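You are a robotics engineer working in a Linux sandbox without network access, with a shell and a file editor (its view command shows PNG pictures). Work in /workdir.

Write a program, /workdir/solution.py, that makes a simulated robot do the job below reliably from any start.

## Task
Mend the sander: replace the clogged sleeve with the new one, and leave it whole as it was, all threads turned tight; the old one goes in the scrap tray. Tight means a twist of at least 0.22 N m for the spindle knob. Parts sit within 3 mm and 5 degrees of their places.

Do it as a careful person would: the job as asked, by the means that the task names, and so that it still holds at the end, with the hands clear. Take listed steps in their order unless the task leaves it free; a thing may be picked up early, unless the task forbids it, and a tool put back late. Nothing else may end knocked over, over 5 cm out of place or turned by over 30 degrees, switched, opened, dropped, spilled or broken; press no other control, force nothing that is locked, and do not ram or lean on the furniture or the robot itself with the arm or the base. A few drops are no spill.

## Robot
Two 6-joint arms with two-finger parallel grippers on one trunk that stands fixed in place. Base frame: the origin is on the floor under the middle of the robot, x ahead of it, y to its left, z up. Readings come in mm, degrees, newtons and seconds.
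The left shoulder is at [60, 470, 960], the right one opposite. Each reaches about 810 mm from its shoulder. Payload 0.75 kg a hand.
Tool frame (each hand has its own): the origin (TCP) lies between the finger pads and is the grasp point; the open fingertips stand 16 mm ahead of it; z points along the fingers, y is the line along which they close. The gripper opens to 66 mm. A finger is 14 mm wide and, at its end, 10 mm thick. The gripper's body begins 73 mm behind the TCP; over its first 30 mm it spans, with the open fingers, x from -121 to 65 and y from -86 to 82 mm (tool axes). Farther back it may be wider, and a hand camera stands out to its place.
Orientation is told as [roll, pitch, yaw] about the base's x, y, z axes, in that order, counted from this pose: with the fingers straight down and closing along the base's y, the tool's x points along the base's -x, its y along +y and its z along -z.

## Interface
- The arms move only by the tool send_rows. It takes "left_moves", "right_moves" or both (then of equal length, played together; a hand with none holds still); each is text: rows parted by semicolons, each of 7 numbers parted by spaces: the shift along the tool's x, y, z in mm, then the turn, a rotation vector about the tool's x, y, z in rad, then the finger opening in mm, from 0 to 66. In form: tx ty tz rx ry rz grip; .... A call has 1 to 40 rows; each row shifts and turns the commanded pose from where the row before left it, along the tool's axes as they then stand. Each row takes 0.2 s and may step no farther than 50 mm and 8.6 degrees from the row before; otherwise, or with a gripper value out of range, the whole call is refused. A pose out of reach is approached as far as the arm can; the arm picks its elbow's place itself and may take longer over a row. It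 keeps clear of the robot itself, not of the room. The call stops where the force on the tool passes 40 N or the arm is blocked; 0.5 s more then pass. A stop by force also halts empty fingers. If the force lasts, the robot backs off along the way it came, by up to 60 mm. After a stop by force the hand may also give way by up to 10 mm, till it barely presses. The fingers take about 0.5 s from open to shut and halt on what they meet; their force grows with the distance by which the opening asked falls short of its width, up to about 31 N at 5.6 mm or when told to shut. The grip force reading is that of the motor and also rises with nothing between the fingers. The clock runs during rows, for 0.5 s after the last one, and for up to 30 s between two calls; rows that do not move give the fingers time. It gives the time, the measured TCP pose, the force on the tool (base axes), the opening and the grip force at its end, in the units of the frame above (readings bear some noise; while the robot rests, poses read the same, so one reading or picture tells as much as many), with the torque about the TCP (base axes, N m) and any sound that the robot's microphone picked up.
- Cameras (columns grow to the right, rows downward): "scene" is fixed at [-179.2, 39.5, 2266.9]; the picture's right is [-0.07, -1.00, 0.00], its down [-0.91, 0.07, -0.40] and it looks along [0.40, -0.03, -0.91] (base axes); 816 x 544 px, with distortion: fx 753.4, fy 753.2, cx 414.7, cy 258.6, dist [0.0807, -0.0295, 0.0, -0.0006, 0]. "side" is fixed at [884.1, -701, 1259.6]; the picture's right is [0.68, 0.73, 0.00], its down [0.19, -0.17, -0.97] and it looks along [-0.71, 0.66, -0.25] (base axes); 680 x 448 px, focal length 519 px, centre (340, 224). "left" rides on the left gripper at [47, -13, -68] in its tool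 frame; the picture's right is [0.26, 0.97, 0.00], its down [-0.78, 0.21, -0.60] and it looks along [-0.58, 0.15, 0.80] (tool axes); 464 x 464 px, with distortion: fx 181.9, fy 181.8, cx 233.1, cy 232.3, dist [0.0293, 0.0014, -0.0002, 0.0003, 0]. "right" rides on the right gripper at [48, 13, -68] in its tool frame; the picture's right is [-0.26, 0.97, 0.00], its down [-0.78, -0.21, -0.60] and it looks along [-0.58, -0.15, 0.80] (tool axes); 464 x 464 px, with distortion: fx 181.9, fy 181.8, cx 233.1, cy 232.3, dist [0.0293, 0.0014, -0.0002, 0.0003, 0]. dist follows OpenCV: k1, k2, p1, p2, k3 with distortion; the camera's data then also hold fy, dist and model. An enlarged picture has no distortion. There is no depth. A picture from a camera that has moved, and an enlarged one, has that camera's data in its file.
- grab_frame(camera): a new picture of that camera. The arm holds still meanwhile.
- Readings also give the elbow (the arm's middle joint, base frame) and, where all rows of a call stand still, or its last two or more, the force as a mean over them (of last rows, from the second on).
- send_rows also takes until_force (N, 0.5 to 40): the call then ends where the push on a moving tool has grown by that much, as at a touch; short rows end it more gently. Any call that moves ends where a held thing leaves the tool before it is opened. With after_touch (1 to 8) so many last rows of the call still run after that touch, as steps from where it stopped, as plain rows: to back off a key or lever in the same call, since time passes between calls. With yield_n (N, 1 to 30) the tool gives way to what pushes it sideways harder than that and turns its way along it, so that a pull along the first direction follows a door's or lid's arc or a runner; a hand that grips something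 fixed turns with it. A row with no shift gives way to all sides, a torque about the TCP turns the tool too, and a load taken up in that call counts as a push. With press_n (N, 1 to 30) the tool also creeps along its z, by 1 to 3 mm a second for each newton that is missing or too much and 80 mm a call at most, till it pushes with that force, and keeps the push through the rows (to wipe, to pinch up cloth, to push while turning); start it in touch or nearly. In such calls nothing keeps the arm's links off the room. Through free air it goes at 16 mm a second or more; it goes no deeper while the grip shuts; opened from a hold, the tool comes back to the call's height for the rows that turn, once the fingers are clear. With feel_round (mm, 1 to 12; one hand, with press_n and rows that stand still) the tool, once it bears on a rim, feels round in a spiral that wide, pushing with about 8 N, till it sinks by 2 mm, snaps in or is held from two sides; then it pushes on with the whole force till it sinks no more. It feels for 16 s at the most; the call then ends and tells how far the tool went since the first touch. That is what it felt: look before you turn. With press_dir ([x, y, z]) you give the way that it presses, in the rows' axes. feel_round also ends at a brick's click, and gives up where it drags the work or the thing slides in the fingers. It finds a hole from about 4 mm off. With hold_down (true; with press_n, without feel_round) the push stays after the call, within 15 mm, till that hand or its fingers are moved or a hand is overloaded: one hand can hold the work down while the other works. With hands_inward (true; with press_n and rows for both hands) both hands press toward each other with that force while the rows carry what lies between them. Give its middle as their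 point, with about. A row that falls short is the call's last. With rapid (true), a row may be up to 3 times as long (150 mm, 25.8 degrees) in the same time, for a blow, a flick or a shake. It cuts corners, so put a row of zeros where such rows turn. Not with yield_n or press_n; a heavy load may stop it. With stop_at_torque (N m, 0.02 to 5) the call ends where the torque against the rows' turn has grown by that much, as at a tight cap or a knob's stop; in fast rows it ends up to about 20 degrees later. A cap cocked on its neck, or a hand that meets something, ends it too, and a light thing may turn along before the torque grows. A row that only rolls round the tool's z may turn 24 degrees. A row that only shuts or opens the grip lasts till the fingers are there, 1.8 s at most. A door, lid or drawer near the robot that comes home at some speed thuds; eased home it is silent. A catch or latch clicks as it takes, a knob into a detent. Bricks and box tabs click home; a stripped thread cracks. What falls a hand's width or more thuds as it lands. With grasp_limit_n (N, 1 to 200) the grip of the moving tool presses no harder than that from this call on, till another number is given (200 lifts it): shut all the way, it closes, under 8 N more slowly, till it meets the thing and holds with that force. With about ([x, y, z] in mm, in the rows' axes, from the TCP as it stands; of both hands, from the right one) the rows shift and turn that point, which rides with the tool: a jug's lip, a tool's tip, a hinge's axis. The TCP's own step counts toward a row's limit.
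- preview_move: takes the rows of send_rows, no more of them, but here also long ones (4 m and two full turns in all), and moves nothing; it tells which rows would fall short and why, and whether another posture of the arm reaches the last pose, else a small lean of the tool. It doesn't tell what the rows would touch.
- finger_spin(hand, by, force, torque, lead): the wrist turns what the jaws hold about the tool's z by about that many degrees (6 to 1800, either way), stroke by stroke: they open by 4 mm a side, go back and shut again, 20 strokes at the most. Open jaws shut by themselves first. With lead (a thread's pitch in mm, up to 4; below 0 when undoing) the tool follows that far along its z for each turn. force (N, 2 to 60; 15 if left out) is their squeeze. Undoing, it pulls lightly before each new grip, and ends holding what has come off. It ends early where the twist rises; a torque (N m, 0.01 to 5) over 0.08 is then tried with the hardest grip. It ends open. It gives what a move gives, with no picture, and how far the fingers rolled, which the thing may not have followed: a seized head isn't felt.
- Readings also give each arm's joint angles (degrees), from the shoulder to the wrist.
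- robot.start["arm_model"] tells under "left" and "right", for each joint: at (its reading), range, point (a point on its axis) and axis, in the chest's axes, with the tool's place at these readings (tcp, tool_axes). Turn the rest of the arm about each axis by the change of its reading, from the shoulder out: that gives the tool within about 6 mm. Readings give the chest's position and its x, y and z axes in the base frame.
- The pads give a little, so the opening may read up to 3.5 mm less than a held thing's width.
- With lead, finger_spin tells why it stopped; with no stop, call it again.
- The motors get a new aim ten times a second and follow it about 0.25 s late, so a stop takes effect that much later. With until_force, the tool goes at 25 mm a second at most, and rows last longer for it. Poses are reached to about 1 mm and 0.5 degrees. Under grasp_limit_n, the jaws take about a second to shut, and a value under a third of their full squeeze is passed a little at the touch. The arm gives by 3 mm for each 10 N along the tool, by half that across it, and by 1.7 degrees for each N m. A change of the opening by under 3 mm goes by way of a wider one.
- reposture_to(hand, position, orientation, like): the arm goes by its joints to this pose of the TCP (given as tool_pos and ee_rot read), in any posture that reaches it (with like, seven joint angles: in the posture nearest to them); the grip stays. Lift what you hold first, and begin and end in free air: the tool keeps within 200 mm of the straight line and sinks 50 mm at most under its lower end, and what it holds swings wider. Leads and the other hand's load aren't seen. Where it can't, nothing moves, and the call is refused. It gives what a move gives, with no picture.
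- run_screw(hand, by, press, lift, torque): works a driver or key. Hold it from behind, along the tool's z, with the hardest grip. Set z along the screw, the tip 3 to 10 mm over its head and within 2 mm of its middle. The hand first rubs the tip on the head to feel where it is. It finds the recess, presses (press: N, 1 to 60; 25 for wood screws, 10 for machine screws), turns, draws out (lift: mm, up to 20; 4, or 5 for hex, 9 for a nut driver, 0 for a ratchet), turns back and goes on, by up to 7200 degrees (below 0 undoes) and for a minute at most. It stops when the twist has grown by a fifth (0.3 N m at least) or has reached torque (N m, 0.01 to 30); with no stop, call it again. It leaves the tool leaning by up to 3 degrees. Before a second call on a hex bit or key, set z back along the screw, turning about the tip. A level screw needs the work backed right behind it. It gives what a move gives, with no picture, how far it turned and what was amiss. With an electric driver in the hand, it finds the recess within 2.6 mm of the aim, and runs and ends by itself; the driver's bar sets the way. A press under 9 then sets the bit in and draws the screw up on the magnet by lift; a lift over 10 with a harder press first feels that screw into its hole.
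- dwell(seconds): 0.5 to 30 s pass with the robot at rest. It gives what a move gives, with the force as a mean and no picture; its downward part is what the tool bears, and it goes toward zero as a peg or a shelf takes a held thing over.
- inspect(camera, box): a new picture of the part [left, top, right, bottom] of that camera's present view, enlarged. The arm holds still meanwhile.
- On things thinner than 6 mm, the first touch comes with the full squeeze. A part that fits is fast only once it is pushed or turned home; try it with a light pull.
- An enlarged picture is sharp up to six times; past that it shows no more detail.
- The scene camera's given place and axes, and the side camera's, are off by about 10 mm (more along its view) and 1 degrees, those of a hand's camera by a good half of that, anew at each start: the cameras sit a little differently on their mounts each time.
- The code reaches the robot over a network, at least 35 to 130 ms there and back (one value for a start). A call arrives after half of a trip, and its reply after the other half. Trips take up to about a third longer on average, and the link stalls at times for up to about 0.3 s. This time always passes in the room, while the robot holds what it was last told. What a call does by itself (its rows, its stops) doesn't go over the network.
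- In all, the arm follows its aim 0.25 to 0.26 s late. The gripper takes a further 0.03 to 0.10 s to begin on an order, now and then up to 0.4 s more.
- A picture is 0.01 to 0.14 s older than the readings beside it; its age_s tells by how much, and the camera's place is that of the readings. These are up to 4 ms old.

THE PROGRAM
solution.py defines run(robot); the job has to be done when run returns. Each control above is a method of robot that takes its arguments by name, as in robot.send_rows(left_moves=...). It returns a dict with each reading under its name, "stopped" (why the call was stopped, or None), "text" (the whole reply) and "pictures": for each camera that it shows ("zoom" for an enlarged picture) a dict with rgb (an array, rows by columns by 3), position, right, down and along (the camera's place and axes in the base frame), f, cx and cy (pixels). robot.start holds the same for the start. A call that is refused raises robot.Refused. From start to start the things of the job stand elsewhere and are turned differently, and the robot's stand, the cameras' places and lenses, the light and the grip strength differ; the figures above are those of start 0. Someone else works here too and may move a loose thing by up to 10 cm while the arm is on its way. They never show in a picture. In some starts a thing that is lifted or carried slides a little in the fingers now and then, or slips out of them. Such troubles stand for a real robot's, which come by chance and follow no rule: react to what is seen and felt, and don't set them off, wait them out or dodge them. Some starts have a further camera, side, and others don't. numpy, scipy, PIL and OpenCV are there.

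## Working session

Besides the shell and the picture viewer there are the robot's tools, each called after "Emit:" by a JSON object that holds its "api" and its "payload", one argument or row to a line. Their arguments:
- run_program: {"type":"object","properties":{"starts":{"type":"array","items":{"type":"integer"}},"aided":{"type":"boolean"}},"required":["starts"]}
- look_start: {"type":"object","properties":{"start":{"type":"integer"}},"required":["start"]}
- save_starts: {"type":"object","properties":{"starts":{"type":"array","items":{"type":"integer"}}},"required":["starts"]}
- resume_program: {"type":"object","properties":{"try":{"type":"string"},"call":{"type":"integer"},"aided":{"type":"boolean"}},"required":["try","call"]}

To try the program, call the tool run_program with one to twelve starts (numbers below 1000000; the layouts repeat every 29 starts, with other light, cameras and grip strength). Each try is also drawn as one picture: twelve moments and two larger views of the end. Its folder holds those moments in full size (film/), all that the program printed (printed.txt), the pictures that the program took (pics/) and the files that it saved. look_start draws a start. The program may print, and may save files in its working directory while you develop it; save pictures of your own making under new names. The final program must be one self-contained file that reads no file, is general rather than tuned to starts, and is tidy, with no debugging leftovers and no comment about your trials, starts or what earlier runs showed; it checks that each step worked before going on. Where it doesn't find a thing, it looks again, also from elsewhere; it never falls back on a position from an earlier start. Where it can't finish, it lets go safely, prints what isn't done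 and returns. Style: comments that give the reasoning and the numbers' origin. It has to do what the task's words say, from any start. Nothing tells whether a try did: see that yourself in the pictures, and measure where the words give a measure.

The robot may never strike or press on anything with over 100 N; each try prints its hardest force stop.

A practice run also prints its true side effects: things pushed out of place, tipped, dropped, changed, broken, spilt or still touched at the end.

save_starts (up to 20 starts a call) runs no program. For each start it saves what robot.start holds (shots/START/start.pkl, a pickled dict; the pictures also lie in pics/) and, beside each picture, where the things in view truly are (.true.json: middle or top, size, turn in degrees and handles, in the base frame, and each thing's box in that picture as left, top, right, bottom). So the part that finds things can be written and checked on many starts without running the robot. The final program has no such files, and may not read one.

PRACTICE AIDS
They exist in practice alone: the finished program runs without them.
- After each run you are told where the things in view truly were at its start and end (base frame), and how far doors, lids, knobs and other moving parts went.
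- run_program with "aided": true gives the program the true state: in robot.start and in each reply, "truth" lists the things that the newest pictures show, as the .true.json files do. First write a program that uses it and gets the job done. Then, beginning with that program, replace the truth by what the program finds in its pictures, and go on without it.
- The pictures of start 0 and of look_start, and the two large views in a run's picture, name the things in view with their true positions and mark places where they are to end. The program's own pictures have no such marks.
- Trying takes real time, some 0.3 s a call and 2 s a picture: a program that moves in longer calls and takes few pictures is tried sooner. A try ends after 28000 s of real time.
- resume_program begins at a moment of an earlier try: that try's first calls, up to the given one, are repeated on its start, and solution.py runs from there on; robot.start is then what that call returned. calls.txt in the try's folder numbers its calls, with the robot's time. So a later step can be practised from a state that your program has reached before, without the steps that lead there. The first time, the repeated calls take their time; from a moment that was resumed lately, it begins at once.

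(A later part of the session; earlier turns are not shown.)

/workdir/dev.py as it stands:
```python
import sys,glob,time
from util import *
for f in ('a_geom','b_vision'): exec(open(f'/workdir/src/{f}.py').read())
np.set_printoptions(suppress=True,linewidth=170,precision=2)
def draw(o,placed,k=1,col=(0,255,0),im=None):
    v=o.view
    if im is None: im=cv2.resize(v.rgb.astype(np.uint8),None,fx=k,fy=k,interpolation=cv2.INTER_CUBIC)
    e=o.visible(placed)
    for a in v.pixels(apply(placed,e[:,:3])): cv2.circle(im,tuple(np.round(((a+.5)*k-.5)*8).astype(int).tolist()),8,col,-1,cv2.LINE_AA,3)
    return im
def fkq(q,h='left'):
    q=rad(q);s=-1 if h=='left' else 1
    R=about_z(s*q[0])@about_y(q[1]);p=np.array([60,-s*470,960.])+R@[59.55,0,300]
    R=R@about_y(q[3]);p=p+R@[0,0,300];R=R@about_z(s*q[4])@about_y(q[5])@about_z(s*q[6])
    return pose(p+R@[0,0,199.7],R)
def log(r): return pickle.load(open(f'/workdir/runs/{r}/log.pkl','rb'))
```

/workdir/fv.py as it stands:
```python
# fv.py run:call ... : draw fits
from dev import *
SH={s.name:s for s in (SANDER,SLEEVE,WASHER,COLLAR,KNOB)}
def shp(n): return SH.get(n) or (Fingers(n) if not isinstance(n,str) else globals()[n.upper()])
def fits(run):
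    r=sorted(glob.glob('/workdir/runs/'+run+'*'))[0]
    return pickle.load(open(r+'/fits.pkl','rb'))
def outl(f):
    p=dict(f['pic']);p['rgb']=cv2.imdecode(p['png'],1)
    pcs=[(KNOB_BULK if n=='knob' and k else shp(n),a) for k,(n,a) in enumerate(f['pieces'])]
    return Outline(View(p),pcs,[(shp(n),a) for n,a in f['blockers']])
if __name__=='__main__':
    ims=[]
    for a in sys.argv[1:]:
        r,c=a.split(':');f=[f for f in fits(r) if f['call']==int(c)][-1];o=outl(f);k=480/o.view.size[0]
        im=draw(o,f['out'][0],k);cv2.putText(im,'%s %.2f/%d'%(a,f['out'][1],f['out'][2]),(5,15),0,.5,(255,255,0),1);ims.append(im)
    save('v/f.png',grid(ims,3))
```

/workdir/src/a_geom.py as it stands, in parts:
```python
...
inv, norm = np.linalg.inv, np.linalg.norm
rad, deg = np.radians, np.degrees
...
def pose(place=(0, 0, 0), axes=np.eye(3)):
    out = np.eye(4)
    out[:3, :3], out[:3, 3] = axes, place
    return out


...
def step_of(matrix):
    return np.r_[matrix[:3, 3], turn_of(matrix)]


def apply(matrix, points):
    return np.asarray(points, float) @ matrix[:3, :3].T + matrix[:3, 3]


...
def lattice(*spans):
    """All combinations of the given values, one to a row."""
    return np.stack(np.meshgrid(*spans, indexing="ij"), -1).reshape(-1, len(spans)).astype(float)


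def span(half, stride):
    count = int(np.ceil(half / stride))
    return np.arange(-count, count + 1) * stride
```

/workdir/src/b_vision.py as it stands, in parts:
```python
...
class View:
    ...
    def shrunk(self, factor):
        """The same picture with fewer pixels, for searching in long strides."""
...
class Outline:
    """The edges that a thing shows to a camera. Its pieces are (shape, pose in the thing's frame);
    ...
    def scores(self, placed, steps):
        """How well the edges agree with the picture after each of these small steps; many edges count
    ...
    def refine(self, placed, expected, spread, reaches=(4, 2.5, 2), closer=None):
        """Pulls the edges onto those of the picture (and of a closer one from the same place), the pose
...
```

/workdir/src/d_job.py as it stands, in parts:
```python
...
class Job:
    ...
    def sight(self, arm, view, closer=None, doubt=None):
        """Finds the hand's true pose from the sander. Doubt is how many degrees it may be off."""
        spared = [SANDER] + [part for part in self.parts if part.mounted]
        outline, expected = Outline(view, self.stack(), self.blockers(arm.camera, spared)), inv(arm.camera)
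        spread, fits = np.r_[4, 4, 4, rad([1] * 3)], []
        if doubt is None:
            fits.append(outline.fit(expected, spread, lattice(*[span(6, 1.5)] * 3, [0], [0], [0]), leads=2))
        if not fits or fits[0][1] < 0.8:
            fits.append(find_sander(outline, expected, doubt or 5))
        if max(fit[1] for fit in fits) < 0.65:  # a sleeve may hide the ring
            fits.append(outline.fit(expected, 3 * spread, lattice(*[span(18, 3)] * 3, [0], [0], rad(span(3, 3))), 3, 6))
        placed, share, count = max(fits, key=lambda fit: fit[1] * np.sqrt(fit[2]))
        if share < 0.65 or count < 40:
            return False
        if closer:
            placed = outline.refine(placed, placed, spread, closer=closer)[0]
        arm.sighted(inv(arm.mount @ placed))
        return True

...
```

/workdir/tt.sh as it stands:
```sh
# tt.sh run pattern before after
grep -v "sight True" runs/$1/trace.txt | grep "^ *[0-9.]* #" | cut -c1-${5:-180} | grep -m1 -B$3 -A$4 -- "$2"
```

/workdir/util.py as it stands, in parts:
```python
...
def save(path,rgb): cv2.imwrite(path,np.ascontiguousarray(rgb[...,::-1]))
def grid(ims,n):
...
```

Emit:
{"api": "run_program", "payload": {
  "starts": [4,6,11,12,14,16,17,18,19,20,21,22],
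  "aided": true
}}

```text
start 4: the program ran to its end; ended at 759 s after 728 calls; force stops 0; side effects: none; picture: runs/025_start4/film.png
truly, at the start (base frame, mm): spindle sander middle [417.0, 162.0, 984.0], turned -82.0 degrees; new sleeve middle [421.0, -16.0, 926.0], turned 89.0 degrees; drum washer middle [417.0, 162.0, 1047.0], turned -82.0 degrees; spacer collar middle [417.0, 162.0, 1059.0], turned -82.0 degrees; spindle knob middle [417.0, 162.0, 1076.0], turned -82.0 degrees; clogged sleeve middle [417.0, 162.0, 1004.0], turned -82.0 degrees; tray top [418.0, -185.0, 892.0], turned -107.0 degrees; scrap tray middle [418.0, -185.0, 903.0], turned -107.0 degrees; hand brush middle [590.0, -650.0, 939.0], turned -85.0 degrees
truly, at the end (base frame, mm): spindle sander middle [417.0, 162.0, 984.0], turned -82.0 degrees; new sleeve middle [417.0, 162.0, 1004.0], turned 109.0 degrees; drum washer middle [416.0, 162.0, 1047.0], turned -81.0 degrees; spacer collar middle [417.0, 162.0, 1059.0], turned -61.0 degrees; spindle knob middle [417.0, 162.0, 1076.0], turned -45.0 degrees; clogged sleeve middle [415.0, -186.0, 930.0], turned -98.0 degrees; tray top [418.0, -185.0, 892.0], turned -107.0 degrees; scrap tray middle [418.0, -185.0, 903.0], turned -107.0 degrees; hand brush middle [590.0, -650.0, 939.0], turned -85.0 degrees
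Trying again: the clogged sleeve is not where it should be
The sander is mended; its knob took a twist of 0.42 N m.

start 6: the program ran to its end; ended at 813 s after 730 calls; force stops 0; side effects: none; picture: runs/025_start6/film.png
truly, at the start (base frame, mm): spindle sander middle [419.0, 121.0, 984.0], turned -89.0 degrees; new sleeve middle [317.0, -61.0, 926.0], turned 173.0 degrees; drum washer middle [419.0, 121.0, 1047.0], turned -89.0 degrees; spacer collar middle [419.0, 121.0, 1059.0], turned -89.0 degrees; spindle knob middle [419.0, 121.0, 1076.0], turned -89.0 degrees; clogged sleeve middle [419.0, 121.0, 1004.0], turned -89.0 degrees; tray top [340.0, -199.0, 892.0], turned -90.0 degrees; scrap tray middle [340.0, -199.0, 903.0], turned -90.0 degrees; hand brush middle [540.0, -700.0, 939.0], turned -85.0 degrees
truly, at the end (base frame, mm): spindle sander middle [419.0, 121.0, 984.0], turned -89.0 degrees; new sleeve middle [419.0, 121.0, 1004.0], turned -158.0 degrees; drum washer middle [418.0, 121.0, 1047.0], turned -95.0 degrees; spacer collar middle [418.0, 121.0, 1059.0], turned -145.0 degrees; spindle knob middle [419.0, 121.0, 1076.0], turned -32.0 degrees; clogged sleeve middle [340.0, -201.0, 930.0], turned -79.0 degrees; tray top [341.0, -199.0, 892.0], turned -90.0 degrees; scrap tray middle [341.0, -199.0, 903.0], turned -90.0 degrees; hand brush middle [540.0, -700.0, 939.0], turned -85.0 degrees
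Trying again: the new sleeve is not where it should be
Trying again: the left arm was stopped (stopped in row 1 (left hand): the held thing left the tool; the commanded pose is now the measured one)
The sander is mended; its knob took a twist of 0.43 N m.

start 11: the program ran to its end; ended at 448 s after 328 calls; force stops 0; side effects: none; picture: runs/025_start11/film.png
truly, at the start (base frame, mm): spindle sander middle [406.0, 157.0, 984.0], turned -104.0 degrees; new sleeve middle [454.0, -47.0, 926.0], turned 59.0 degrees; drum washer middle [406.0, 157.0, 1047.0], turned -104.0 degrees; spacer collar middle [406.0, 157.0, 1059.0], turned -104.0 degrees; spindle knob middle [406.0, 157.0, 1076.0], turned -104.0 degrees; clogged sleeve middle [406.0, 157.0, 1004.0], turned -104.0 degrees; tray top [465.0, -218.0, 892.0], turned -89.0 degrees; scrap tray middle [465.0, -218.0, 903.0], turned -89.0 degrees; hand brush middle [590.0, -650.0, 939.0], turned -85.0 degrees
truly, at the end (base frame, mm): spindle sander middle [406.0, 157.0, 984.0], turned -104.0 degrees; new sleeve middle [454.0, -47.0, 926.0], turned 59.0 degrees; drum washer middle [361.0, 233.0, 970.0], turned -118.0 degrees; spacer collar middle [335.0, 176.0, 973.0], turned -93.0 degrees; spindle knob middle [429.0, 223.0, 976.0], turned -74.0 degrees; clogged sleeve middle [328.0, 112.0, 1004.0], turned -94.0 degrees; tray top [465.0, -218.0, 892.0], turned -89.0 degrees; scrap tray middle [465.0, -218.0, 903.0], turned -89.0 degrees; hand brush middle [590.0, -650.0, 939.0], turned -85.0 degrees
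Trying again: the clogged sleeve is not where it should be
Trying again: the clogged sleeve is not where it should be
Trying again: the clogged sleeve is not where it should be
Trying again: the clogged sleeve is not where it should be
Stopped: neither arm can take the clogged sleeve. Not done: putting the clogged sleeve in the scrap tray; putting the new sleeve on; putting the washer back; putting the collar back; screwing the knob on tight.

start 12: the program ran to its end; ended at 718 s after 692 calls; force stops 0; side effects: none; picture: runs/025_start12/film.png
truly, at the start (base frame, mm): spindle sander middle [409.0, 138.0, 984.0], turned -93.0 degrees; new sleeve middle [533.0, -64.0, 926.0], turned 29.0 degrees; drum washer middle [409.0, 138.0, 1047.0], turned -93.0 degrees; spacer collar middle [409.0, 138.0, 1059.0], turned -93.0 degrees; spindle knob middle [409.0, 138.0, 1076.0], turned -93.0 degrees; clogged sleeve middle [409.0, 138.0, 1004.0], turned -93.0 degrees; tray top [325.0, -209.0, 892.0], turned -86.0 degrees; scrap tray middle [325.0, -209.0, 903.0], turned -86.0 degrees; hand brush middle [590.0, -650.0, 939.0], turned -85.0 degrees
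truly, at the end (base frame, mm): spindle sander middle [409.0, 138.0, 984.0], turned -93.0 degrees; new sleeve middle [410.0, 138.0, 1004.0], turned 88.0 degrees; drum washer middle [410.0, 137.0, 1047.0], turned -92.0 degrees; spacer collar middle [410.0, 138.0, 1059.0], turned -95.0 degrees; spindle knob middle [409.0, 138.0, 1076.0], turned -71.0 degrees; clogged sleeve middle [325.0, -209.0, 930.0], turned -97.0 degrees; tray top [325.0, -209.0, 892.0], turned -86.0 degrees; scrap tray middle [325.0, -209.0, 903.0], turned -86.0 degrees; hand brush middle [590.0, -650.0, 939.0], turned -85.0 degrees
The sander is mended; its knob took a twist of 0.52 N m.

start 14: the program ran to its end; ended at 693 s after 653 calls; force stops 0; side effects: none; picture: runs/025_start14/film.png
truly, at the start (base frame, mm): spindle sander middle [405.0, 115.0, 984.0], turned -95.0 degrees; new sleeve middle [342.0, -75.0, 926.0], turned 113.0 degrees; drum washer middle [405.0, 115.0, 1047.0], turned -95.0 degrees; spacer collar middle [405.0, 115.0, 1059.0], turned -95.0 degrees; spindle knob middle [405.0, 115.0, 1076.0], turned -95.0 degrees; clogged sleeve middle [405.0, 115.0, 1004.0], turned -95.0 degrees; tray top [478.0, -184.0, 892.0], turned -94.0 degrees; hand brush middle [590.0, -650.0, 939.0], turned -85.0 degrees; scrap tray middle [478.0, -184.0, 903.0], turned -94.0 degrees
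truly, at the end (base frame, mm): spindle sander middle [405.0, 115.0, 984.0], turned -95.0 degrees; new sleeve middle [405.0, 115.0, 1004.0], turned 124.0 degrees; drum washer middle [404.0, 116.0, 1047.0], turned -92.0 degrees; spacer collar middle [405.0, 116.0, 1059.0], turned -115.0 degrees; spindle knob middle [405.0, 115.0, 1076.0], turned -51.0 degrees; clogged sleeve middle [475.0, -187.0, 930.0], turned -140.0 degrees; tray top [478.0, -184.0, 892.0], turned -94.0 degrees; hand brush middle [590.0, -650.0, 939.0], turned -85.0 degrees; scrap tray middle [478.0, -184.0, 903.0], turned -94.0 degrees
Trying again: the new sleeve is not where it should be
The sander is mended; its knob took a twist of 0.45 N m.

start 16: the program ran to its end; ended at 745 s after 659 calls; force stops 0; side effects: none; picture: runs/025_start16/film.png
truly, at the start (base frame, mm): spindle sander middle [407.0, 136.0, 984.0], turned -110.0 degrees; new sleeve middle [329.0, -71.0, 926.0], turned -33.0 degrees; drum washer middle [407.0, 136.0, 1047.0], turned -110.0 degrees; spacer collar middle [407.0, 136.0, 1059.0], turned -110.0 degrees; spindle knob middle [407.0, 136.0, 1076.0], turned -110.0 degrees; clogged sleeve middle [407.0, 136.0, 1004.0], turned -110.0 degrees; tray top [430.0, -217.0, 892.0], turned -67.0 degrees; scrap tray middle [430.0, -217.0, 903.0], turned -67.0 degrees; hand brush middle [590.0, -650.0, 939.0], turned -85.0 degrees
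truly, at the end (base frame, mm): spindle sander middle [407.0, 136.0, 984.0], turned -110.0 degrees; new sleeve middle [407.0, 136.0, 1004.0], turned -27.0 degrees; drum washer middle [407.0, 136.0, 1047.0], turned -114.0 degrees; spacer collar middle [407.0, 136.0, 1059.0], turned -113.0 degrees; spindle knob middle [407.0, 136.0, 1076.0], turned -85.0 degrees; clogged sleeve middle [428.0, -216.0, 930.0], turned -149.0 degrees; tray top [430.0, -217.0, 892.0], turned -67.0 degrees; scrap tray middle [430.0, -217.0, 903.0], turned -67.0 degrees; hand brush middle [590.0, -650.0, 939.0], turned -85.0 degrees
The sander is mended; its knob took a twist of 0.43 N m.

start 17: the program ran to its end; ended at 757 s after 722 calls; force stops 0; side effects: none; picture: runs/025_start17/film.png
truly, at the start (base frame, mm): spindle sander middle [408.0, 123.0, 984.0], turned -92.0 degrees; new sleeve middle [303.0, -135.0, 926.0], turned -83.0 degrees; drum washer middle [408.0, 123.0, 1047.0], turned -92.0 degrees; spacer collar middle [408.0, 123.0, 1059.0], turned -92.0 degrees; spindle knob middle [408.0, 123.0, 1076.0], turned -92.0 degrees; clogged sleeve middle [408.0, 123.0, 1004.0], turned -92.0 degrees; tray top [455.0, -84.0, 892.0], turned 175.0 degrees; hand brush middle [540.0, -700.0, 939.0], turned -85.0 degrees
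truly, at the end (base frame, mm): spindle sander middle [407.0, 124.0, 984.0], turned -93.0 degrees; new sleeve middle [407.0, 124.0, 1004.0], turned -67.0 degrees; drum washer middle [408.0, 124.0, 1047.0], turned -93.0 degrees; spacer collar middle [407.0, 123.0, 1059.0], turned -113.0 degrees; spindle knob middle [407.0, 124.0, 1076.0], turned -89.0 degrees; clogged sleeve middle [455.0, -87.0, 930.0], turned -107.0 degrees; tray top [455.0, -84.0, 892.0], turned 175.0 degrees; hand brush middle [540.0, -700.0, 939.0], turned -85.0 degrees
Trying again: the new sleeve is not where it should be
The sander is mended; its knob took a twist of 0.47 N m.

start 18: the program ran to its end; ended at 717 s after 701 calls; force stops 0; side effects: none; picture: runs/025_start18/film.png
truly, at the start (base frame, mm): spindle sander middle [333.0, 85.0, 984.0], turned -93.0 degrees; new sleeve middle [404.0, -88.0, 926.0], turned 110.0 degrees; drum washer middle [333.0, 85.0, 1047.0], turned -93.0 degrees; spacer collar middle [333.0, 85.0, 1059.0], turned -93.0 degrees; spindle knob middle [333.0, 85.0, 1076.0], turned -93.0 degrees; clogged sleeve middle [333.0, 85.0, 1004.0], turned -93.0 degrees; tray top [446.0, -243.0, 892.0], turned -96.0 degrees; scrap tray middle [446.0, -243.0, 903.0], turned -96.0 degrees; hand brush middle [540.0, -700.0, 939.0], turned -85.0 degrees
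truly, at the end (base frame, mm): spindle sander middle [333.0, 85.0, 984.0], turned -93.0 degrees; new sleeve middle [333.0, 85.0, 1004.0], turned 132.0 degrees; drum washer middle [332.0, 85.0, 1047.0], turned -95.0 degrees; spacer collar middle [332.0, 85.0, 1059.0], turned -114.0 degrees; spindle knob middle [333.0, 85.0, 1076.0], turned -62.0 degrees; clogged sleeve middle [438.0, -240.0, 930.0], turned -140.0 degrees; tray top [446.0, -243.0, 892.0], turned -96.0 degrees; scrap tray middle [446.0, -243.0, 903.0], turned -96.0 degrees; hand brush middle [540.0, -700.0, 939.0], turned -85.0 degrees
Trying again: the left arm was stopped (stopped in row 1 (left hand): the held thing left the tool; the commanded pose is now the measured one)
The sander is mended; its knob took a twist of 0.45 N m.

start 19: the program ran to its end; ended at 671 s after 670 calls; force stops 0; side effects: none; picture: runs/025_start19/film.png
truly, at the start (base frame, mm): spindle sander middle [381.0, 137.0, 984.0], turned -112.0 degrees; new sleeve middle [435.0, -68.0, 926.0], turned -14.0 degrees; drum washer middle [381.0, 137.0, 1047.0], turned -112.0 degrees; spacer collar middle [381.0, 137.0, 1059.0], turned -112.0 degrees; spindle knob middle [381.0, 137.0, 1076.0], turned -112.0 degrees; clogged sleeve middle [381.0, 137.0, 1004.0], turned -112.0 degrees; tray top [444.0, -229.0, 892.0], turned -96.0 degrees; scrap tray middle [444.0, -229.0, 903.0], turned -96.0 degrees; hand brush middle [590.0, -650.0, 939.0], turned -85.0 degrees
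truly, at the end (base frame, mm): spindle sander middle [380.0, 136.0, 984.0], turned -113.0 degrees; new sleeve middle [379.0, 137.0, 1004.0], turned 22.0 degrees; drum washer middle [379.0, 137.0, 1047.0], turned -107.0 degrees; spacer collar middle [379.0, 136.0, 1059.0], turned -112.0 degrees; spindle knob middle [380.0, 136.0, 1076.0], turned -87.0 degrees; clogged sleeve middle [442.0, -230.0, 930.0], turned -148.0 degrees; tray top [444.0, -229.0, 892.0], turned -96.0 degrees; scrap tray middle [444.0, -229.0, 903.0], turned -96.0 degrees; hand brush middle [590.0, -650.0, 939.0], turned -85.0 degrees
The sander is mended; its knob took a twist of 0.42 N m.

start 20: the program ran to its end; ended at 140 s after 101 calls; force stops 0; side effects: ss knob is still touched; picture: runs/025_start20/film.png
truly, at the start (base frame, mm): spindle sander middle [364.0, 81.0, 984.0], turned -76.0 degrees; new sleeve middle [472.0, -130.0, 926.0], turned 38.0 degrees; drum washer middle [364.0, 81.0, 1047.0], turned -76.0 degrees; spacer collar middle [364.0, 81.0, 1059.0], turned -76.0 degrees; spindle knob middle [364.0, 81.0, 1076.0], turned -76.0 degrees; clogged sleeve middle [364.0, 81.0, 1004.0], turned -76.0 degrees; tray top [449.0, -270.0, 892.0], turned -83.0 degrees; scrap tray middle [449.0, -270.0, 903.0], turned -83.0 degrees; hand brush middle [540.0, -700.0, 939.0], turned -85.0 degrees
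truly, at the end (base frame, mm): spindle sander middle [364.0, 81.0, 984.0], turned -76.0 degrees; new sleeve middle [472.0, -130.0, 926.0], turned 38.0 degrees; drum washer middle [364.0, 81.0, 1048.0], turned -76.0 degrees; spacer collar middle [364.0, 81.0, 1059.0], turned -76.0 degrees; spindle knob middle [0.0, 180.0, 843.0], turned -3.0 degrees; clogged sleeve middle [364.0, 81.0, 1004.0], turned -76.0 degrees; tray top [449.0, -270.0, 892.0], turned -83.0 degrees; scrap tray middle [449.0, -270.0, 903.0], turned -83.0 degrees; hand brush middle [540.0, -700.0, 939.0], turned -85.0 degrees
Trying again: the knob is not where it should be
Stopped: neither arm can take the knob. Not done: taking the knob off; taking the collar off; taking the washer off; putting the clogged sleeve in the scrap tray; putting the new sleeve on; putting the washer back; putting the collar back; screwing the knob on tight.

start 21: the program ran to its end; ended at 717 s after 681 calls; force stops 0; side effects: none; picture: runs/025_start21/film.png
truly, at the start (base frame, mm): spindle sander middle [405.0, 175.0, 984.0], turned -68.0 degrees; new sleeve middle [330.0, -15.0, 926.0], turned -17.0 degrees; drum washer middle [405.0, 175.0, 1047.0], turned -68.0 degrees; spacer collar middle [405.0, 175.0, 1059.0], turned -68.0 degrees; spindle knob middle [405.0, 175.0, 1076.0], turned -68.0 degrees; clogged sleeve middle [405.0, 175.0, 1004.0], turned -68.0 degrees; tray top [492.0, -155.0, 892.0], turned -72.0 degrees; hand brush middle [590.0, -600.0, 939.0], turned -85.0 degrees
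truly, at the end (base frame, mm): spindle sander middle [405.0, 175.0, 984.0], turned -68.0 degrees; new sleeve middle [406.0, 175.0, 1004.0], turned -40.0 degrees; drum washer middle [406.0, 175.0, 1047.0], turned -71.0 degrees; spacer collar middle [406.0, 176.0, 1059.0], turned -66.0 degrees; spindle knob middle [405.0, 175.0, 1076.0], turned -32.0 degrees; clogged sleeve middle [490.0, -156.0, 930.0], turned -84.0 degrees; tray top [492.0, -155.0, 892.0], turned -72.0 degrees; hand brush middle [590.0, -600.0, 939.0], turned -85.0 degrees; scrap tray middle [492.0, -155.0, 903.0], turned -72.0 degrees
Trying again: the new sleeve is not where it should be
The sander is mended; its knob took a twist of 0.42 N m.

start 22: the program ran to its end; ended at 782 s after 738 calls; force stops 0; side effects: none; picture: runs/025_start22/film.png
truly, at the start (base frame, mm): spindle sander middle [398.0, 112.0, 984.0], turned -87.0 degrees; new sleeve middle [483.0, -44.0, 926.0], turned 99.0 degrees; drum washer middle [398.0, 112.0, 1047.0], turned -87.0 degrees; spacer collar middle [398.0, 112.0, 1059.0], turned -87.0 degrees; spindle knob middle [398.0, 112.0, 1076.0], turned -87.0 degrees; clogged sleeve middle [398.0, 112.0, 1004.0], turned -87.0 degrees; tray top [326.0, -198.0, 892.0], turned -61.0 degrees; scrap tray middle [326.0, -198.0, 903.0], turned -61.0 degrees; hand brush middle [540.0, -700.0, 939.0], turned -85.0 degrees
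truly, at the end (base frame, mm): spindle sander middle [399.0, 114.0, 984.0], turned -86.0 degrees; new sleeve middle [398.0, 114.0, 1004.0], turned 103.0 degrees; drum washer middle [398.0, 114.0, 1047.0], turned -89.0 degrees; spacer collar middle [398.0, 113.0, 1059.0], turned -86.0 degrees; spindle knob middle [399.0, 114.0, 1076.0], turned -37.0 degrees; clogged sleeve middle [330.0, -198.0, 930.0], turned -96.0 degrees; tray top [326.0, -198.0, 892.0], turned -61.0 degrees; scrap tray middle [326.0, -198.0, 903.0], turned -61.0 degrees; hand brush middle [540.0, -700.0, 939.0], turned -85.0 degrees
Trying again: the new sleeve is not where it should be
The sander is mended; its knob took a twist of 0.46 N m.
```

```bash
cd /workdir && grep -h MOVED runs/025_*/trace.txt | head -20; ./tt.sh 025_start20 '!!!' 22 14 190
```

```text
350.2 #313    MOVED new sleeve [3,-2,0] 0.0
342.8 #316    MOVED new sleeve [-74,-42,0] -5.0
369.2 #318    MOVED new sleeve [3,-3,0] 1.0
 80.2 #59    grip tip[-1.0,-3.9,102.8] gap 53.7/0 F[1,-3,0] tw0.01 q[-52,29,43,-2,105,-155]
 80.2 #61    spot True 0.95/103 d[-0.1,-0.1,-0.1][0.1,-0.2,0.5] knob [-0.0,-0.0,104.8] y50 l0.2 TRUE[0,0,105] y51 t0
 83.9 #62    settle True n=0 [0.8,2.4,1.1] tip[2.4,-1.3,103.2] gap 53.7/0 F[2,-3,2] tw0.00 q[-52,29,43,-2,105,133]
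 85.5 #63    grip tip[2.6,-1.0,102.7] gap 36.2/33 F[-1,1,-4] tw-0.05 q[-52,29,43,-2,105,133]
 88.7 #64    stroke -287 tip[0.4,-2.9,103.2] gap 36.1/33 F[1,-4,4] tw0.04 q[-52,29,43,-2,105,-154]
 89.6 #65    grip tip[-0.3,-3.0,104.1] gap 54.0/0 F[0,-1,-1] tw-0.03 q[-52,29,43,-2,105,-154]
 89.6 #67    spot True 0.98/106 d[-0.0,-0.1,-0.0][0.2,-0.2,-0.1] knob [-0.0,0.0,105.8] y49 l0.2 TRUE[0,0,106] y50 t0
 93.8 #68    settle True n=0 [0.9,2.2,1.2] tip[3.0,-0.6,104.0] gap 54.0/0 F[-0,0,-1] tw0.04 q[-52,29,43,-2,105,134]
 94.7 #69    grip tip[2.6,-1.9,104.5] gap 35.9/33 F[3,-7,3] tw-0.05 q[-52,29,43,-2,105,134]
 97.9 #70    stroke -287 tip[-0.6,-3.8,105.6] gap 35.9/33 F[1,-4,-0] tw0.10 q[-52,29,43,-2,104,-153]
 98.8 #71    grip tip[-1.0,-2.8,105.6] gap 54.0/0 F[-0,-0,0] tw0.03 q[-52,29,43,-2,105,-153]
 98.8 #73    spot True 0.98/106 d[-0.3,0.0,0.1][0.1,-0.2,0.6] knob [-0.0,-0.2,106.8] y49 l0.2 TRUE[0,0,107] y49 t0
104.7 #76    settle True n=2 [0.3,0.3,0.1] tip[3.4,-1.2,103.1] gap 54.0/0 F[-2,5,-3] tw-0.01 q[-52,30,41,-1,106,135]
105.7 #77    grip tip[3.2,-2.1,102.8] gap 36.1/33 F[-1,2,0] tw0.01 q[-52,30,41,-1,106,135]
108.8 #78    stroke -287 tip[-0.0,-4.6,103.7] gap 36.1/33 F[0,0,3] tw0.03 q[-52,31,40,-1,107,-152]
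109.8 #79    grip tip[0.1,-4.9,97.3] gap 54.0/0 F[1,-2,2] tw-0.01 q[-52,31,41,-1,106,-152]
109.8 #81    spot True 0.98/106 d[-0.8,-0.3,-0.3][0.2,-0.5,0.1] knob [0.1,-0.8,107.5] y48 l0.5 TRUE[0,0,107] y48 t0
115.9 #85    settle True n=3 [0.4,1.0,0.2] tip[3.1,-1.7,102.4] gap 54.0/0 F[1,-4,-1] tw-0.03 q[-52,30,41,-2,106,136]
117.4 #86    grip tip[3.1,-1.7,104.2] gap 36.3/33 F[3,-6,3] tw-0.00 q[-52,30,41,-2,106,136]
120.6 #87    stroke -287 tip[-1.4,-3.4,109.4] gap 36.3/33 F[1,-3,1] tw0.01 q[-52,29,41,-2,106,-152]
121.6 #88    grip tip[-1.7,-2.7,109.3] gap 53.9/0 F[-2,3,-2] tw0.07 q[-52,29,41,-2,106,-152]
121.6 #90    spot False 0.36/40 d[-4.4,-2.7,2.4][-0.1,0.4,5.8] knob [0.1,-0.8,108.5] y47 l0.0 TRUE[-16,1,98] y27 t99
121.6 #90    !!! Mishap the knob is not where it should be
121.6 #90  RECOVER knob
124.7 #92    rise n=2 tip[-1.3,-5.4,148.2] gap 53.9/0 F[1,-1,1] tw-0.01 q[-52,33,27,-2,114,-152]
125.7 #93    grip tip[-1.3,-5.4,149.6] gap 66.0/0 F[1,-2,1] tw-0.02 q[-52,33,27,-2,114,-152]
125.7 #95    scan 20 [0,0,107] 0.42/43 [4,-17,117] l4 0
125.7 #96    scan 396 [0,-1,13] 0.94/46 [2,-19,19] l85 1
125.7 #96    search n=3 knob [3.3,-28.5,18.4] y15 l84.6 TRUE[-329,184,-133] y55 t0
125.7 #96  plan left cost 1000.0
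125.7 #96  plan right cost 1000.0
125.7 #96  !!! Trouble neither arm can take the knob
125.7 #96  WITHDRAW
131.5 #98    rise n=2 tip[-1.7,-3.8,157.7] gap 66.0/0 F[1,0,-0] tw-0.02 q[-52,31,28,-2,112,-152]
132.3 #99    grip tip[-1.7,-3.8,157.7] gap 66.0/0 F[-0,-0,-1] tw0.00 q[-52,31,28,-2,112,-152]
140.0 #101    settle True n=2 [4.3,0.5,0.2] tip[28.0,399.1,173.3] gap 66.0/0 F[-2,1,-2] tw0.02 q[0,-20,92,-0,109,0]
140.0 #101    settle True n=0 [4.3,0.5,0.2] tip[28.0,399.1,173.3] gap 66.0/0 F[-2,1,-2] tw0.02 q[0,-20,92,-0,109,0]
```

```bash
cd /workdir && head -12 runs/025_start11/trace.txt | cut -c1-170; grep -A60 "PICK clogged sleeve right" runs/025_start11/trace.txt | head -40 | cut -c1-170
```

```text
  5.0 #2  settle True n=1 [0.6,1.1,0.4] tip[-167.1,279.8,172.1] gap 65.9/0 F[2,1,2] tw-0.02 q[0,-19,91,-0,109,0]
  5.0 #2  settle True n=0 [0.6,1.1,0.4] tip[-167.1,279.8,172.1] gap 65.9/0 F[2,1,2] tw-0.02 q[0,-19,91,-0,109,0]
  5.0 #3  find_tray n=2 [151.5,-351.6,-74.0]
  5.0 #5  scan 189 [119,-178,-52] 0.00/0 [62,-256,-43] l6 0
  5.0 #6  scan 189 [78,-160,-52] 0.00/0 [20,-239,-43] l6 0
 10.6 #7  settle True n=1 [0.5,3.2,1.1] tip[-56.7,-233.3,176.8] gap 66.1/0 F[0,-4,-3] tw-0.03 q[63,14,53,-1,95,0]
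 10.6 #7  settle True n=0 [0.5,3.2,1.1] tip[-56.7,-233.3,176.8] gap 66.1/0 F[0,-4,-3] tw-0.03 q[63,14,53,-1,95,0]
 10.6 #8  sight True 0.89/336 d[-0.7,-2.7,2.2][0.5,1.2,0.5] patch[-0.0,-0.0,-0.0]
 10.6 #8  take_bearings mount[47.5,13.4,-65.0] zero[0.0,0.0,0.0,-1.7,0.1,-0.2]
 14.0 #10  settle True n=2 [1.5,0.5,0.4] tip[-65.7,-268.6,149.5] gap 66.1/0 F[2,4,3] tw0.01 q[59,7,69,2,89,0]
 14.0 #10  settle True n=0 [1.5,0.5,0.4] tip[-65.7,-268.6,149.5] gap 66.1/0 F[2,4,3] tw0.01 q[59,7,69,2,89,0]
 14.0 #12  scan 189 [86,-176,-52] 0.99/166 [95,-190,-40] l0 1
304.4 #257  PICK clogged sleeve right
304.4 #257    plan right cost 5.0 q[64,33,57,4,52,-3] local 38 up[0.00,0.00,1.00]
312.9 #261    settle True n=4 [0.9,0.9,0.1] tip[-64.7,-58.5,98.7] gap 66.1/0 F[1,6,2] tw-0.01 q[64,34,43,4,64,-3]
312.9 #261    settle True n=0 [0.9,0.9,0.1] tip[-64.7,-58.5,98.7] gap 66.1/0 F[1,6,2] tw-0.01 q[64,34,43,4,64,-3]
312.9 #263    sight True 0.87/152 d[-0.7,-0.7,2.3][-0.8,0.6,-0.5] patch[0.3,0.5,-1.1]
312.9 #263    spot False 0.66/113 d[0.9,-0.1,-2.7][-0.2,0.5,-0.0] clogged sleeve [-64.1,-63.1,-0.3] y10 l0.3 TRUE[-65,-63,0] y64 t0
312.9 #263    !!! Mishap the clogged sleeve is not where it should be
312.9 #263  RECOVER clogged sleeve
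316.7 #266    rise n=3 tip[-63.9,-58.3,150.4] gap 66.1/0 F[-0,-4,-2] tw0.01 q[64,38,28,3,73,-2]
317.6 #267    grip tip[-63.5,-58.1,150.6] gap 66.1/0 F[-1,-3,1] tw-0.01 q[64,38,28,3,73,-2]
317.6 #268    sight True 0.77/186 d[-0.3,-0.4,0.7][-0.4,0.2,-0.2] patch[-0.2,0.3,-0.8]
317.6 #269    scan 76 [0,-0,60] 0.35/62 [-7,-4,41] l0 0
317.6 #271    scan 294 [-67,-45,-1] 1.00/129 [-64,-63,35] l1 1
317.6 #272    scan 252 [-71,65,7] 0.61/97 [-59,14,29] l88 0
317.6 #273    scan 252 [43,-49,7] 0.62/114 [60,-28,29] l90 0
317.6 #274    scan 189 [-167,65,-52] 0.78/58 [-211,13,-50] l80 1
317.6 #274    search n=7 clogged sleeve [-174.8,22.6,-56.4] y16 l80.4 TRUE[-65,-63,0] y64 t0
317.6 #274  plan left cost 13.6 q[-88,-9,136,44,61,71] local 44 up[0.00,0.00,1.00]
337.3 #275  settle True n=1 [4.7,3.1,1.5] tip[41.8,-641.4,174.8] gap 66.1/0 F[-2,-0,-3] tw0.05 q[-0,-21,93,1,107,0]
337.3 #275  settle True n=0 [4.7,3.1,1.5] tip[41.8,-641.4,174.8] gap 66.1/0 F[-2,-0,-3] tw0.05 q[-0,-21,93,1,107,0]
337.3 #275  PICK clogged sleeve left
337.3 #275    plan left cost 13.6 q[-88,-9,136,44,61,71] local 44 up[0.00,0.00,1.00]
348.9 #277    settle True n=2 [1.0,2.7,0.5] tip[-220.4,11.6,2.9] gap 65.6/0 F[-1,2,-0] tw0.00 q[-89,-16,130,40,71,80]
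348.9 #277    settle True n=0 [1.0,2.7,0.5] tip[-220.4,11.6,2.9] gap 65.6/0 F[-1,2,-0] tw0.00 q[-89,-16,130,40,71,80]
348.9 #278    spot False 0.20/37 d[-13.5,3.4,-13.5][-0.7,1.0,-0.0] clogged sleeve [-174.8,22.6,-56.4] y16 l80.4 TRUE[-65,-63,0] y64 t0
348.9 #278    !!! Mishap the clogged sleeve is not where it should be
348.9 #278  RECOVER clogged sleeve
359.7 #285    rise n=7 tip[-220.3,11.6,112.9] gap 65.6/0 F[0,1,-2] tw-0.02 q[-88,-21,112,37,88,94]
360.5 #286    grip tip[-220.2,11.3,113.5] gap 65.6/0 F[-0,0,-1] tw-0.01 q[-88,-21,112,37,88,94]
360.5 #288    scan 189 [83,-138,-52] 0.76/105 [63,-135,-48] l91 0
360.5 #289    scan 189 [-209,36,-52] 0.63/116 [-189,-13,-51] l90 0
360.5 #290    scan 189 [-314,36,-52] 0.61/112 [-274,14,-50] l90 0
360.5 #291    scan 189 [-209,-69,-52] 0.65/119 [-155,-36,-50] l96 0
360.5 #292    scan 189 [-209,141,-52] 0.64/89 [-210,71,-51] l90 0
360.5 #293    scan 252 [-104,36,-13] 0.52/96 [-85,-34,28] l91 0
360.5 #294    scan 189 [-314,-69,-52] 0.61/112 [-262,-33,-52] l90 0
360.5 #295    scan 189 [-314,141,-52] 0.94/68 [-284,160,-51] l96 1
360.5 #295    search n=9 clogged sleeve [-247.5,169.5,-46.6] y43 l96.0 TRUE[-65,-63,0] y64 t0
360.5 #295  plan left cost 16.2 q[-21,-8,137,-12,88,-11] local -134 up[-0.00,-0.00,-1.00]
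360.5 #295  PICK clogged sleeve left
```

```bash
cd /workdir && for s in 4 6 14 17 21 22; do echo "== $s"; grep -m1 "search n" runs/025_start$s/trace.txt | cut -c1-120; grep -m1 -B4 -A14 '!!!' runs/025_start$s/trace.txt | grep -E "sight|spot|scan|search|check_gr|MOVED" | cut -c1-150; done; grep -l MOVED runs/025*/trace.txt
```

```text
== 4
 12.8 #11  search n=8 new sleeve [-21.4,-177.9,-79.3] y0 l0.5 TRUE[-21,-177,-78] y9 t0
272.4 #246    sight True 0.99/161 d[0.5,-0.0,0.2][0.7,0.3,-0.1] patch[-1.3,1.7,-0.5]
272.4 #246    check_grasp False 0.57/99 d[1.6,-0.1,-3.1][0.2,-0.1,0.0] clogged sleeve [-0.4,1.6,126.1] y0 l1.2 TRUE[-1,0,124] y56 t0
279.3 #250    check_grasp False 0.60/103 d[0.9,-0.2,-3.4][1.4,-2.7,0.0] clogged sleeve [-0.4,1.5,147.0] y0 l1.1 TRUE[-1,0,146] y56 t0
== 6
  5.1 #5  search n=2 new sleeve [-106.9,-179.9,-78.3] y71 l0.5 TRUE[-105,-180,-78] y28 t0
369.2 #318    MOVED new sleeve [3,-3,0] 1.0
372.3 #322    check_grasp False 0.53/93 d[15.2,-1.1,-3.9][0.4,-2.8,-0.0] new sleeve [-109.8,-177.8,-62.0] y0 l1.4 TRUE[-103,-183,-58] y32 t1
379.1 #326    check_grasp False 0.54/92 d[15.6,-0.6,-4.9][0.1,-3.4,0.0] new sleeve [-108.7,-176.9,-42.8] y71 l1.5 TRUE[-102,-183,-38] y32 t1
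== 14
  0.0 #4  search n=2 new sleeve [-47.4,-195.8,-79.2] y71 l0.5 TRUE[-46,-195,-78] y46 t0
335.4 #301    sight True 0.81/162 d[7.1,9.4,1.7][-0.1,0.0,-0.1] patch[-0.9,-0.3,-0.4]
335.4 #301    spot False 0.33/60 d[-5.8,3.1,-3.6][-0.7,1.1,0.0] new sleeve [-39.0,-186.6,-77.2] y71 l0.7 TRUE[-46,-195,-78] y46 t0
344.8 #311    scan 189 [-52,-187,-52] 0.99/150 [-46,-197,-43] l1 2
344.8 #311    search n=2 new sleeve [-45.3,-197.0,-80.5] y71 l1.0 TRUE[-46,-195,-78] y46 t0
351.2 #314    spot True 0.99/180 d[-0.7,1.4,1.1][-0.4,-0.5,0.0] new sleeve [-46.1,-196.5,-79.4] y71 l0.6 TRUE[-46,-195,-78] y46 t0
356.8 #317    spot True 0.99/179 d[-0.4,0.9,0.6][-0.4,-0.5,-0.0] new sleeve [-46.2,-196.1,-78.8] y71 l0.6 TRUE[-46,-195,-78] y46 t0
== 17
 14.0 #10  search n=7 new sleeve [-95.7,-263.9,-78.0] y0 l0.2 TRUE[-96,-262,-78] y63 t0
358.2 #326    spot False 0.66/120 d[11.4,-1.0,-0.3][-0.9,-0.9,-0.0] new sleeve [-95.7,-263.9,-78.0] y0 l0.2 TRUE[-96,-262,-78] y63 t0
368.2 #336    scan 189 [-96,-247,-52] 0.98/160 [-85,-258,-39] l2 3
368.2 #336    search n=2 new sleeve [-83.1,-257.1,-77.1] y71 l2.5 TRUE[-96,-262,-78] y63 t0
374.8 #339    spot True 1.00/180 d[-3.3,4.6,0.4][-1.0,-1.9,0.0] new sleeve [-86.0,-255.6,-76.7] y71 l2.2 TRUE[-96,-262,-78] y63 t0
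== 21
  4.7 #5  search n=2 new sleeve [-145.3,-149.2,-74.0] y71 l0.3 TRUE[-141,-148,-78] y33 t0
350.2 #313    MOVED new sleeve [3,-2,0] 0.0
354.0 #318    check_grasp False 0.51/83 d[-4.6,-1.4,2.2][-0.0,1.5,0.0] new sleeve [-138.2,-146.0,-59.4] y0 l0.5 TRUE[-138,-150,-59] y33 t0
360.2 #322    check_grasp False 0.66/107 d[-7.9,-1.2,3.0][0.1,1.7,-0.0] new sleeve [-137.6,-145.4,-38.6] y0 l0.9 TRUE[-138,-150,-39] y33 t0
== 22
  0.0 #4  search n=2 new sleeve [78.1,-161.5,-77.5] y0 l0.2 TRUE[77,-160,-78] y24 t0
343.6 #319    sight True 1.00/65 d[0.1,-3.8,-2.7][0.3,-0.5,-0.1] patch[1.2,0.3,1.7]
343.6 #319    spot False 0.08/14 d[9.9,17.8,5.3][0.3,0.2,-0.0] new sleeve [78.1,-161.5,-77.5] y0 l0.2 TRUE[1,-198,-78] y19 t0
354.9 #328    sight True 0.87/189 d[0.5,1.7,-2.7][-0.1,0.2,-1.2] patch[2.4,-0.4,3.4]
354.9 #330    scan 189 [80,-139,-52] 0.54/37 [44,-108,-48] l91 0
354.9 #331    scan 294 [85,-39,-1] 0.63/51 [43,-95,-53] l89 0
354.9 #332    scan 189 [185,-139,-52] 0.37/55 [201,-167,-54] l82 0
354.9 #333    scan 252 [-25,-42,7] 0.62/55 [-59,-21,27] l90 0
354.9 #334    scan 189 [185,-34,-52] 0.21/22 [145,-29,-49] l92 0
372.9 #339    scan 189 [7,-191,-52] 1.00/186 [2,-201,-39] l0 2
372.9 #339    search n=12 new sleeve [1.6,-200.5,-77.4] y0 l0.2 TRUE[1,-198,-78] y19 t0
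runs/025_start21/trace.txt
runs/025_start22/trace.txt
runs/025_start6/trace.txt
```

```bash
cd /workdir && python fv.py 025_start4:246 025_start6:322 025_start21:318 025_start17:326 025_start11:263 025_start14:301
```

```text
(no output)
```

View /workdir/v/f.png

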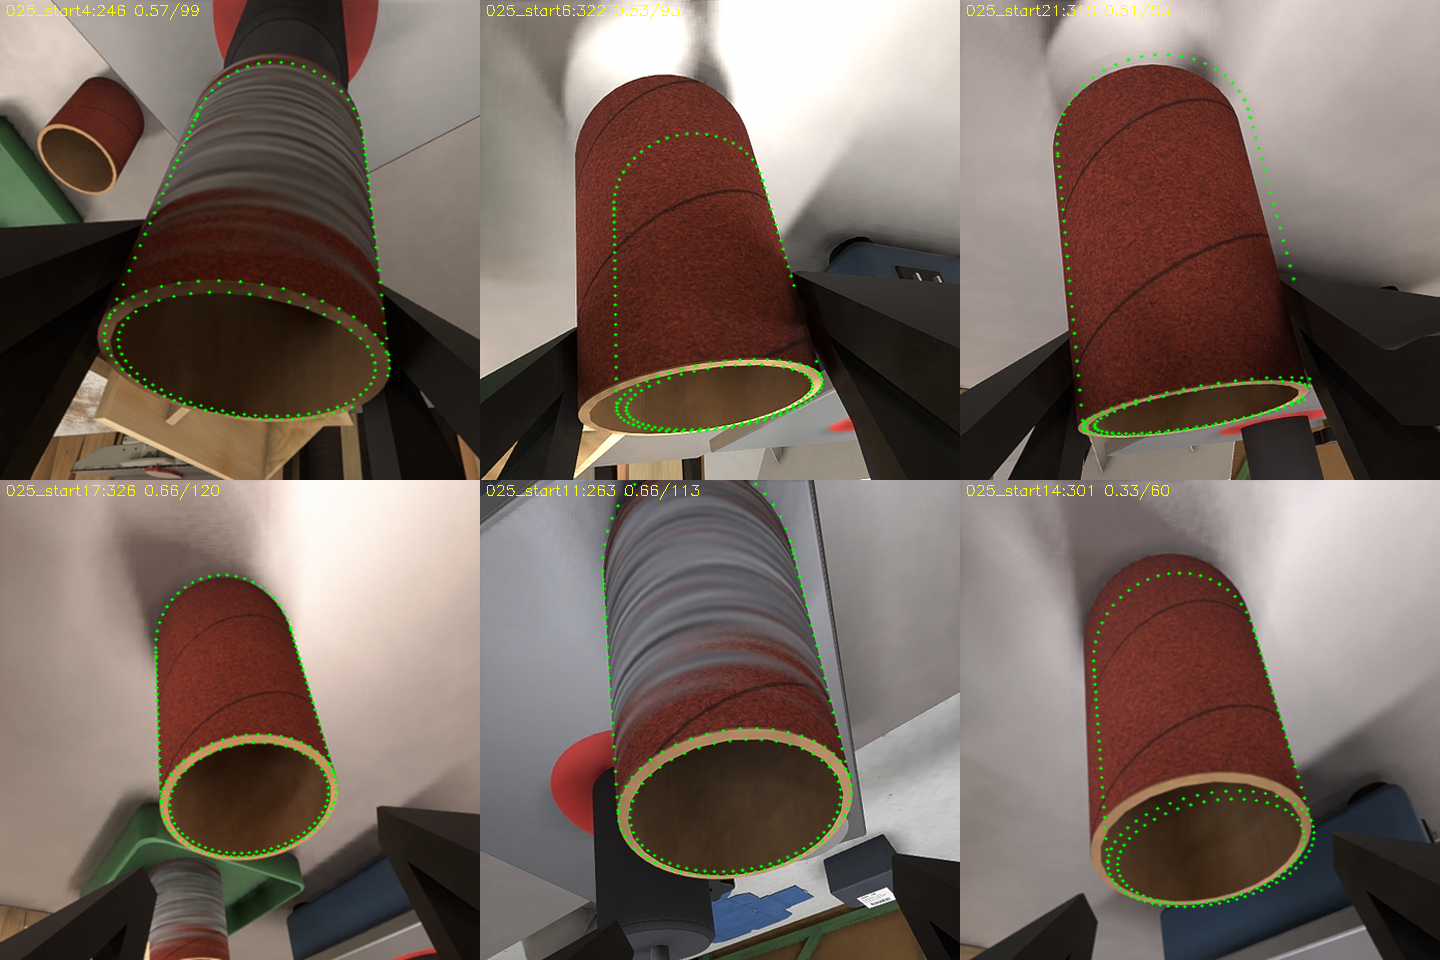

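```bash
cd /workdir && cat > t5.py <<'EOF'
from fv import *
cases='025_start4:246 025_start6:322 025_start21:318 025_start17:326 025_start11:263'.split()
ims=[]
for a in cases:
    r,c=a.split(':');F=[f for f in fits(r) if f['call']==int(c) and f['pieces'][0][0]=='sleeve'];f=F[0];o=outl(f);E=f['expected']
    print(a,[(round(x['out'][1],2),step_of(inv(E)@x['out'][0])[:3].round(1)) for x in F])
    base=f['out'][0] if '17' in r else E
    res=[]
    for st in lattice(*[span(4,2)]*3):
        p,sh,n=o.refine(base@pose(st),E,np.r_[6,6,6,rad([2,4,.01])],(8,4,2.5,2));res.append((sh,n,p))
    res.sort(key=lambda x:-x[0]);p=res[0][2];d=step_of(inv(E)@p)
    print('   best %.2f/%d'%res[0][:2],d[:3],deg(d[3:]),'n good',sum(x[0]>res[0][0]-.05 for x in res))
    depth=apply(E@o.pieces[0][1],[0,0,38])[2];k=1.5*o.view.focal[0]/depth/3;co=Outline(o.view.shrunk(k),o.pieces,o.blockers)
    print('   shrink',k,'score true',co.scores(p,np.zeros((1,6))),'found',co.scores(f['out'][0],np.zeros((1,6))),'after coarse',step_of(inv(p)@co.refine(p,E,np.r_[6,6,6,rad([2,4,.01])],(2.5,1.5))[0])[:3])
    ims.append(draw(o,p,480/o.view.size[0]))
save('v/f.png',grid(ims,3))
EOF
python t5.py
```

```text
025_start4:246 [(np.float64(0.66), array([ 1.6, -0.1, -1.7])), (np.float64(0.62), array([ 2.1, -1.3, -3. ])), (np.float64(0.57), array([ 1.6, -0.1, -3.1]))]
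   best 0.92/157 [ 0.36 -0.74 -1.83] [-0.19  0.07 -0.  ] n good 4
   shrink 1.8805810754219492 score true [2.99] found [2.63] after coarse [ 0.03  0.   -0.02]
025_start6:322 [(np.float64(0.56), array([-1.4, -2.2,  0.7])), (np.float64(0.53), array([-2.1, -1.8,  1. ])), (np.float64(0.53), array([15.2, -1.1, -3.9]))]
   best 0.92/155 [ 1.37 -3.85  0.01] [-0.67  0.38  0.  ] n good 4
   shrink 1.7627848556135497 score true [3.24] found [2.41] after coarse [ 0.03  0.01 -0.06]
025_start21:318 [(np.float64(0.54), array([-1.1, -1.7,  1.3])), (np.float64(0.67), array([-5.9, -2.1,  2.5])), (np.float64(0.51), array([-4.6, -1.4,  2.2]))]
   best 0.89/148 [-2.31 -3.84  1.85] [-0.24  1.11  0.  ] n good 4
   shrink 1.7250508390179944 score true [3.15] found [2.44] after coarse [ 0.14 -0.02 -0.07]
025_start17:326 [(np.float64(0.66), array([11.4, -1. , -0.3]))]
   best 0.98/177 [10.24 -0.8   1.61] [-1.08 -1.94  0.  ] n good 9
   shrink 1.4514966255604964 score true [3.43] found [3.38] after coarse [-0.    0.01  0.  ]
025_start11:263 [(np.float64(0.66), array([ 0.9, -0.1, -2.7]))]
   best 0.98/169 [ 0.22  0.03 -1.52] [-0.38 -0.49 -0.  ] n good 5
   shrink 1.8060692513531158 score true [3.36] found [3.32] after coarse [-0.06  0.01  0.02]
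```

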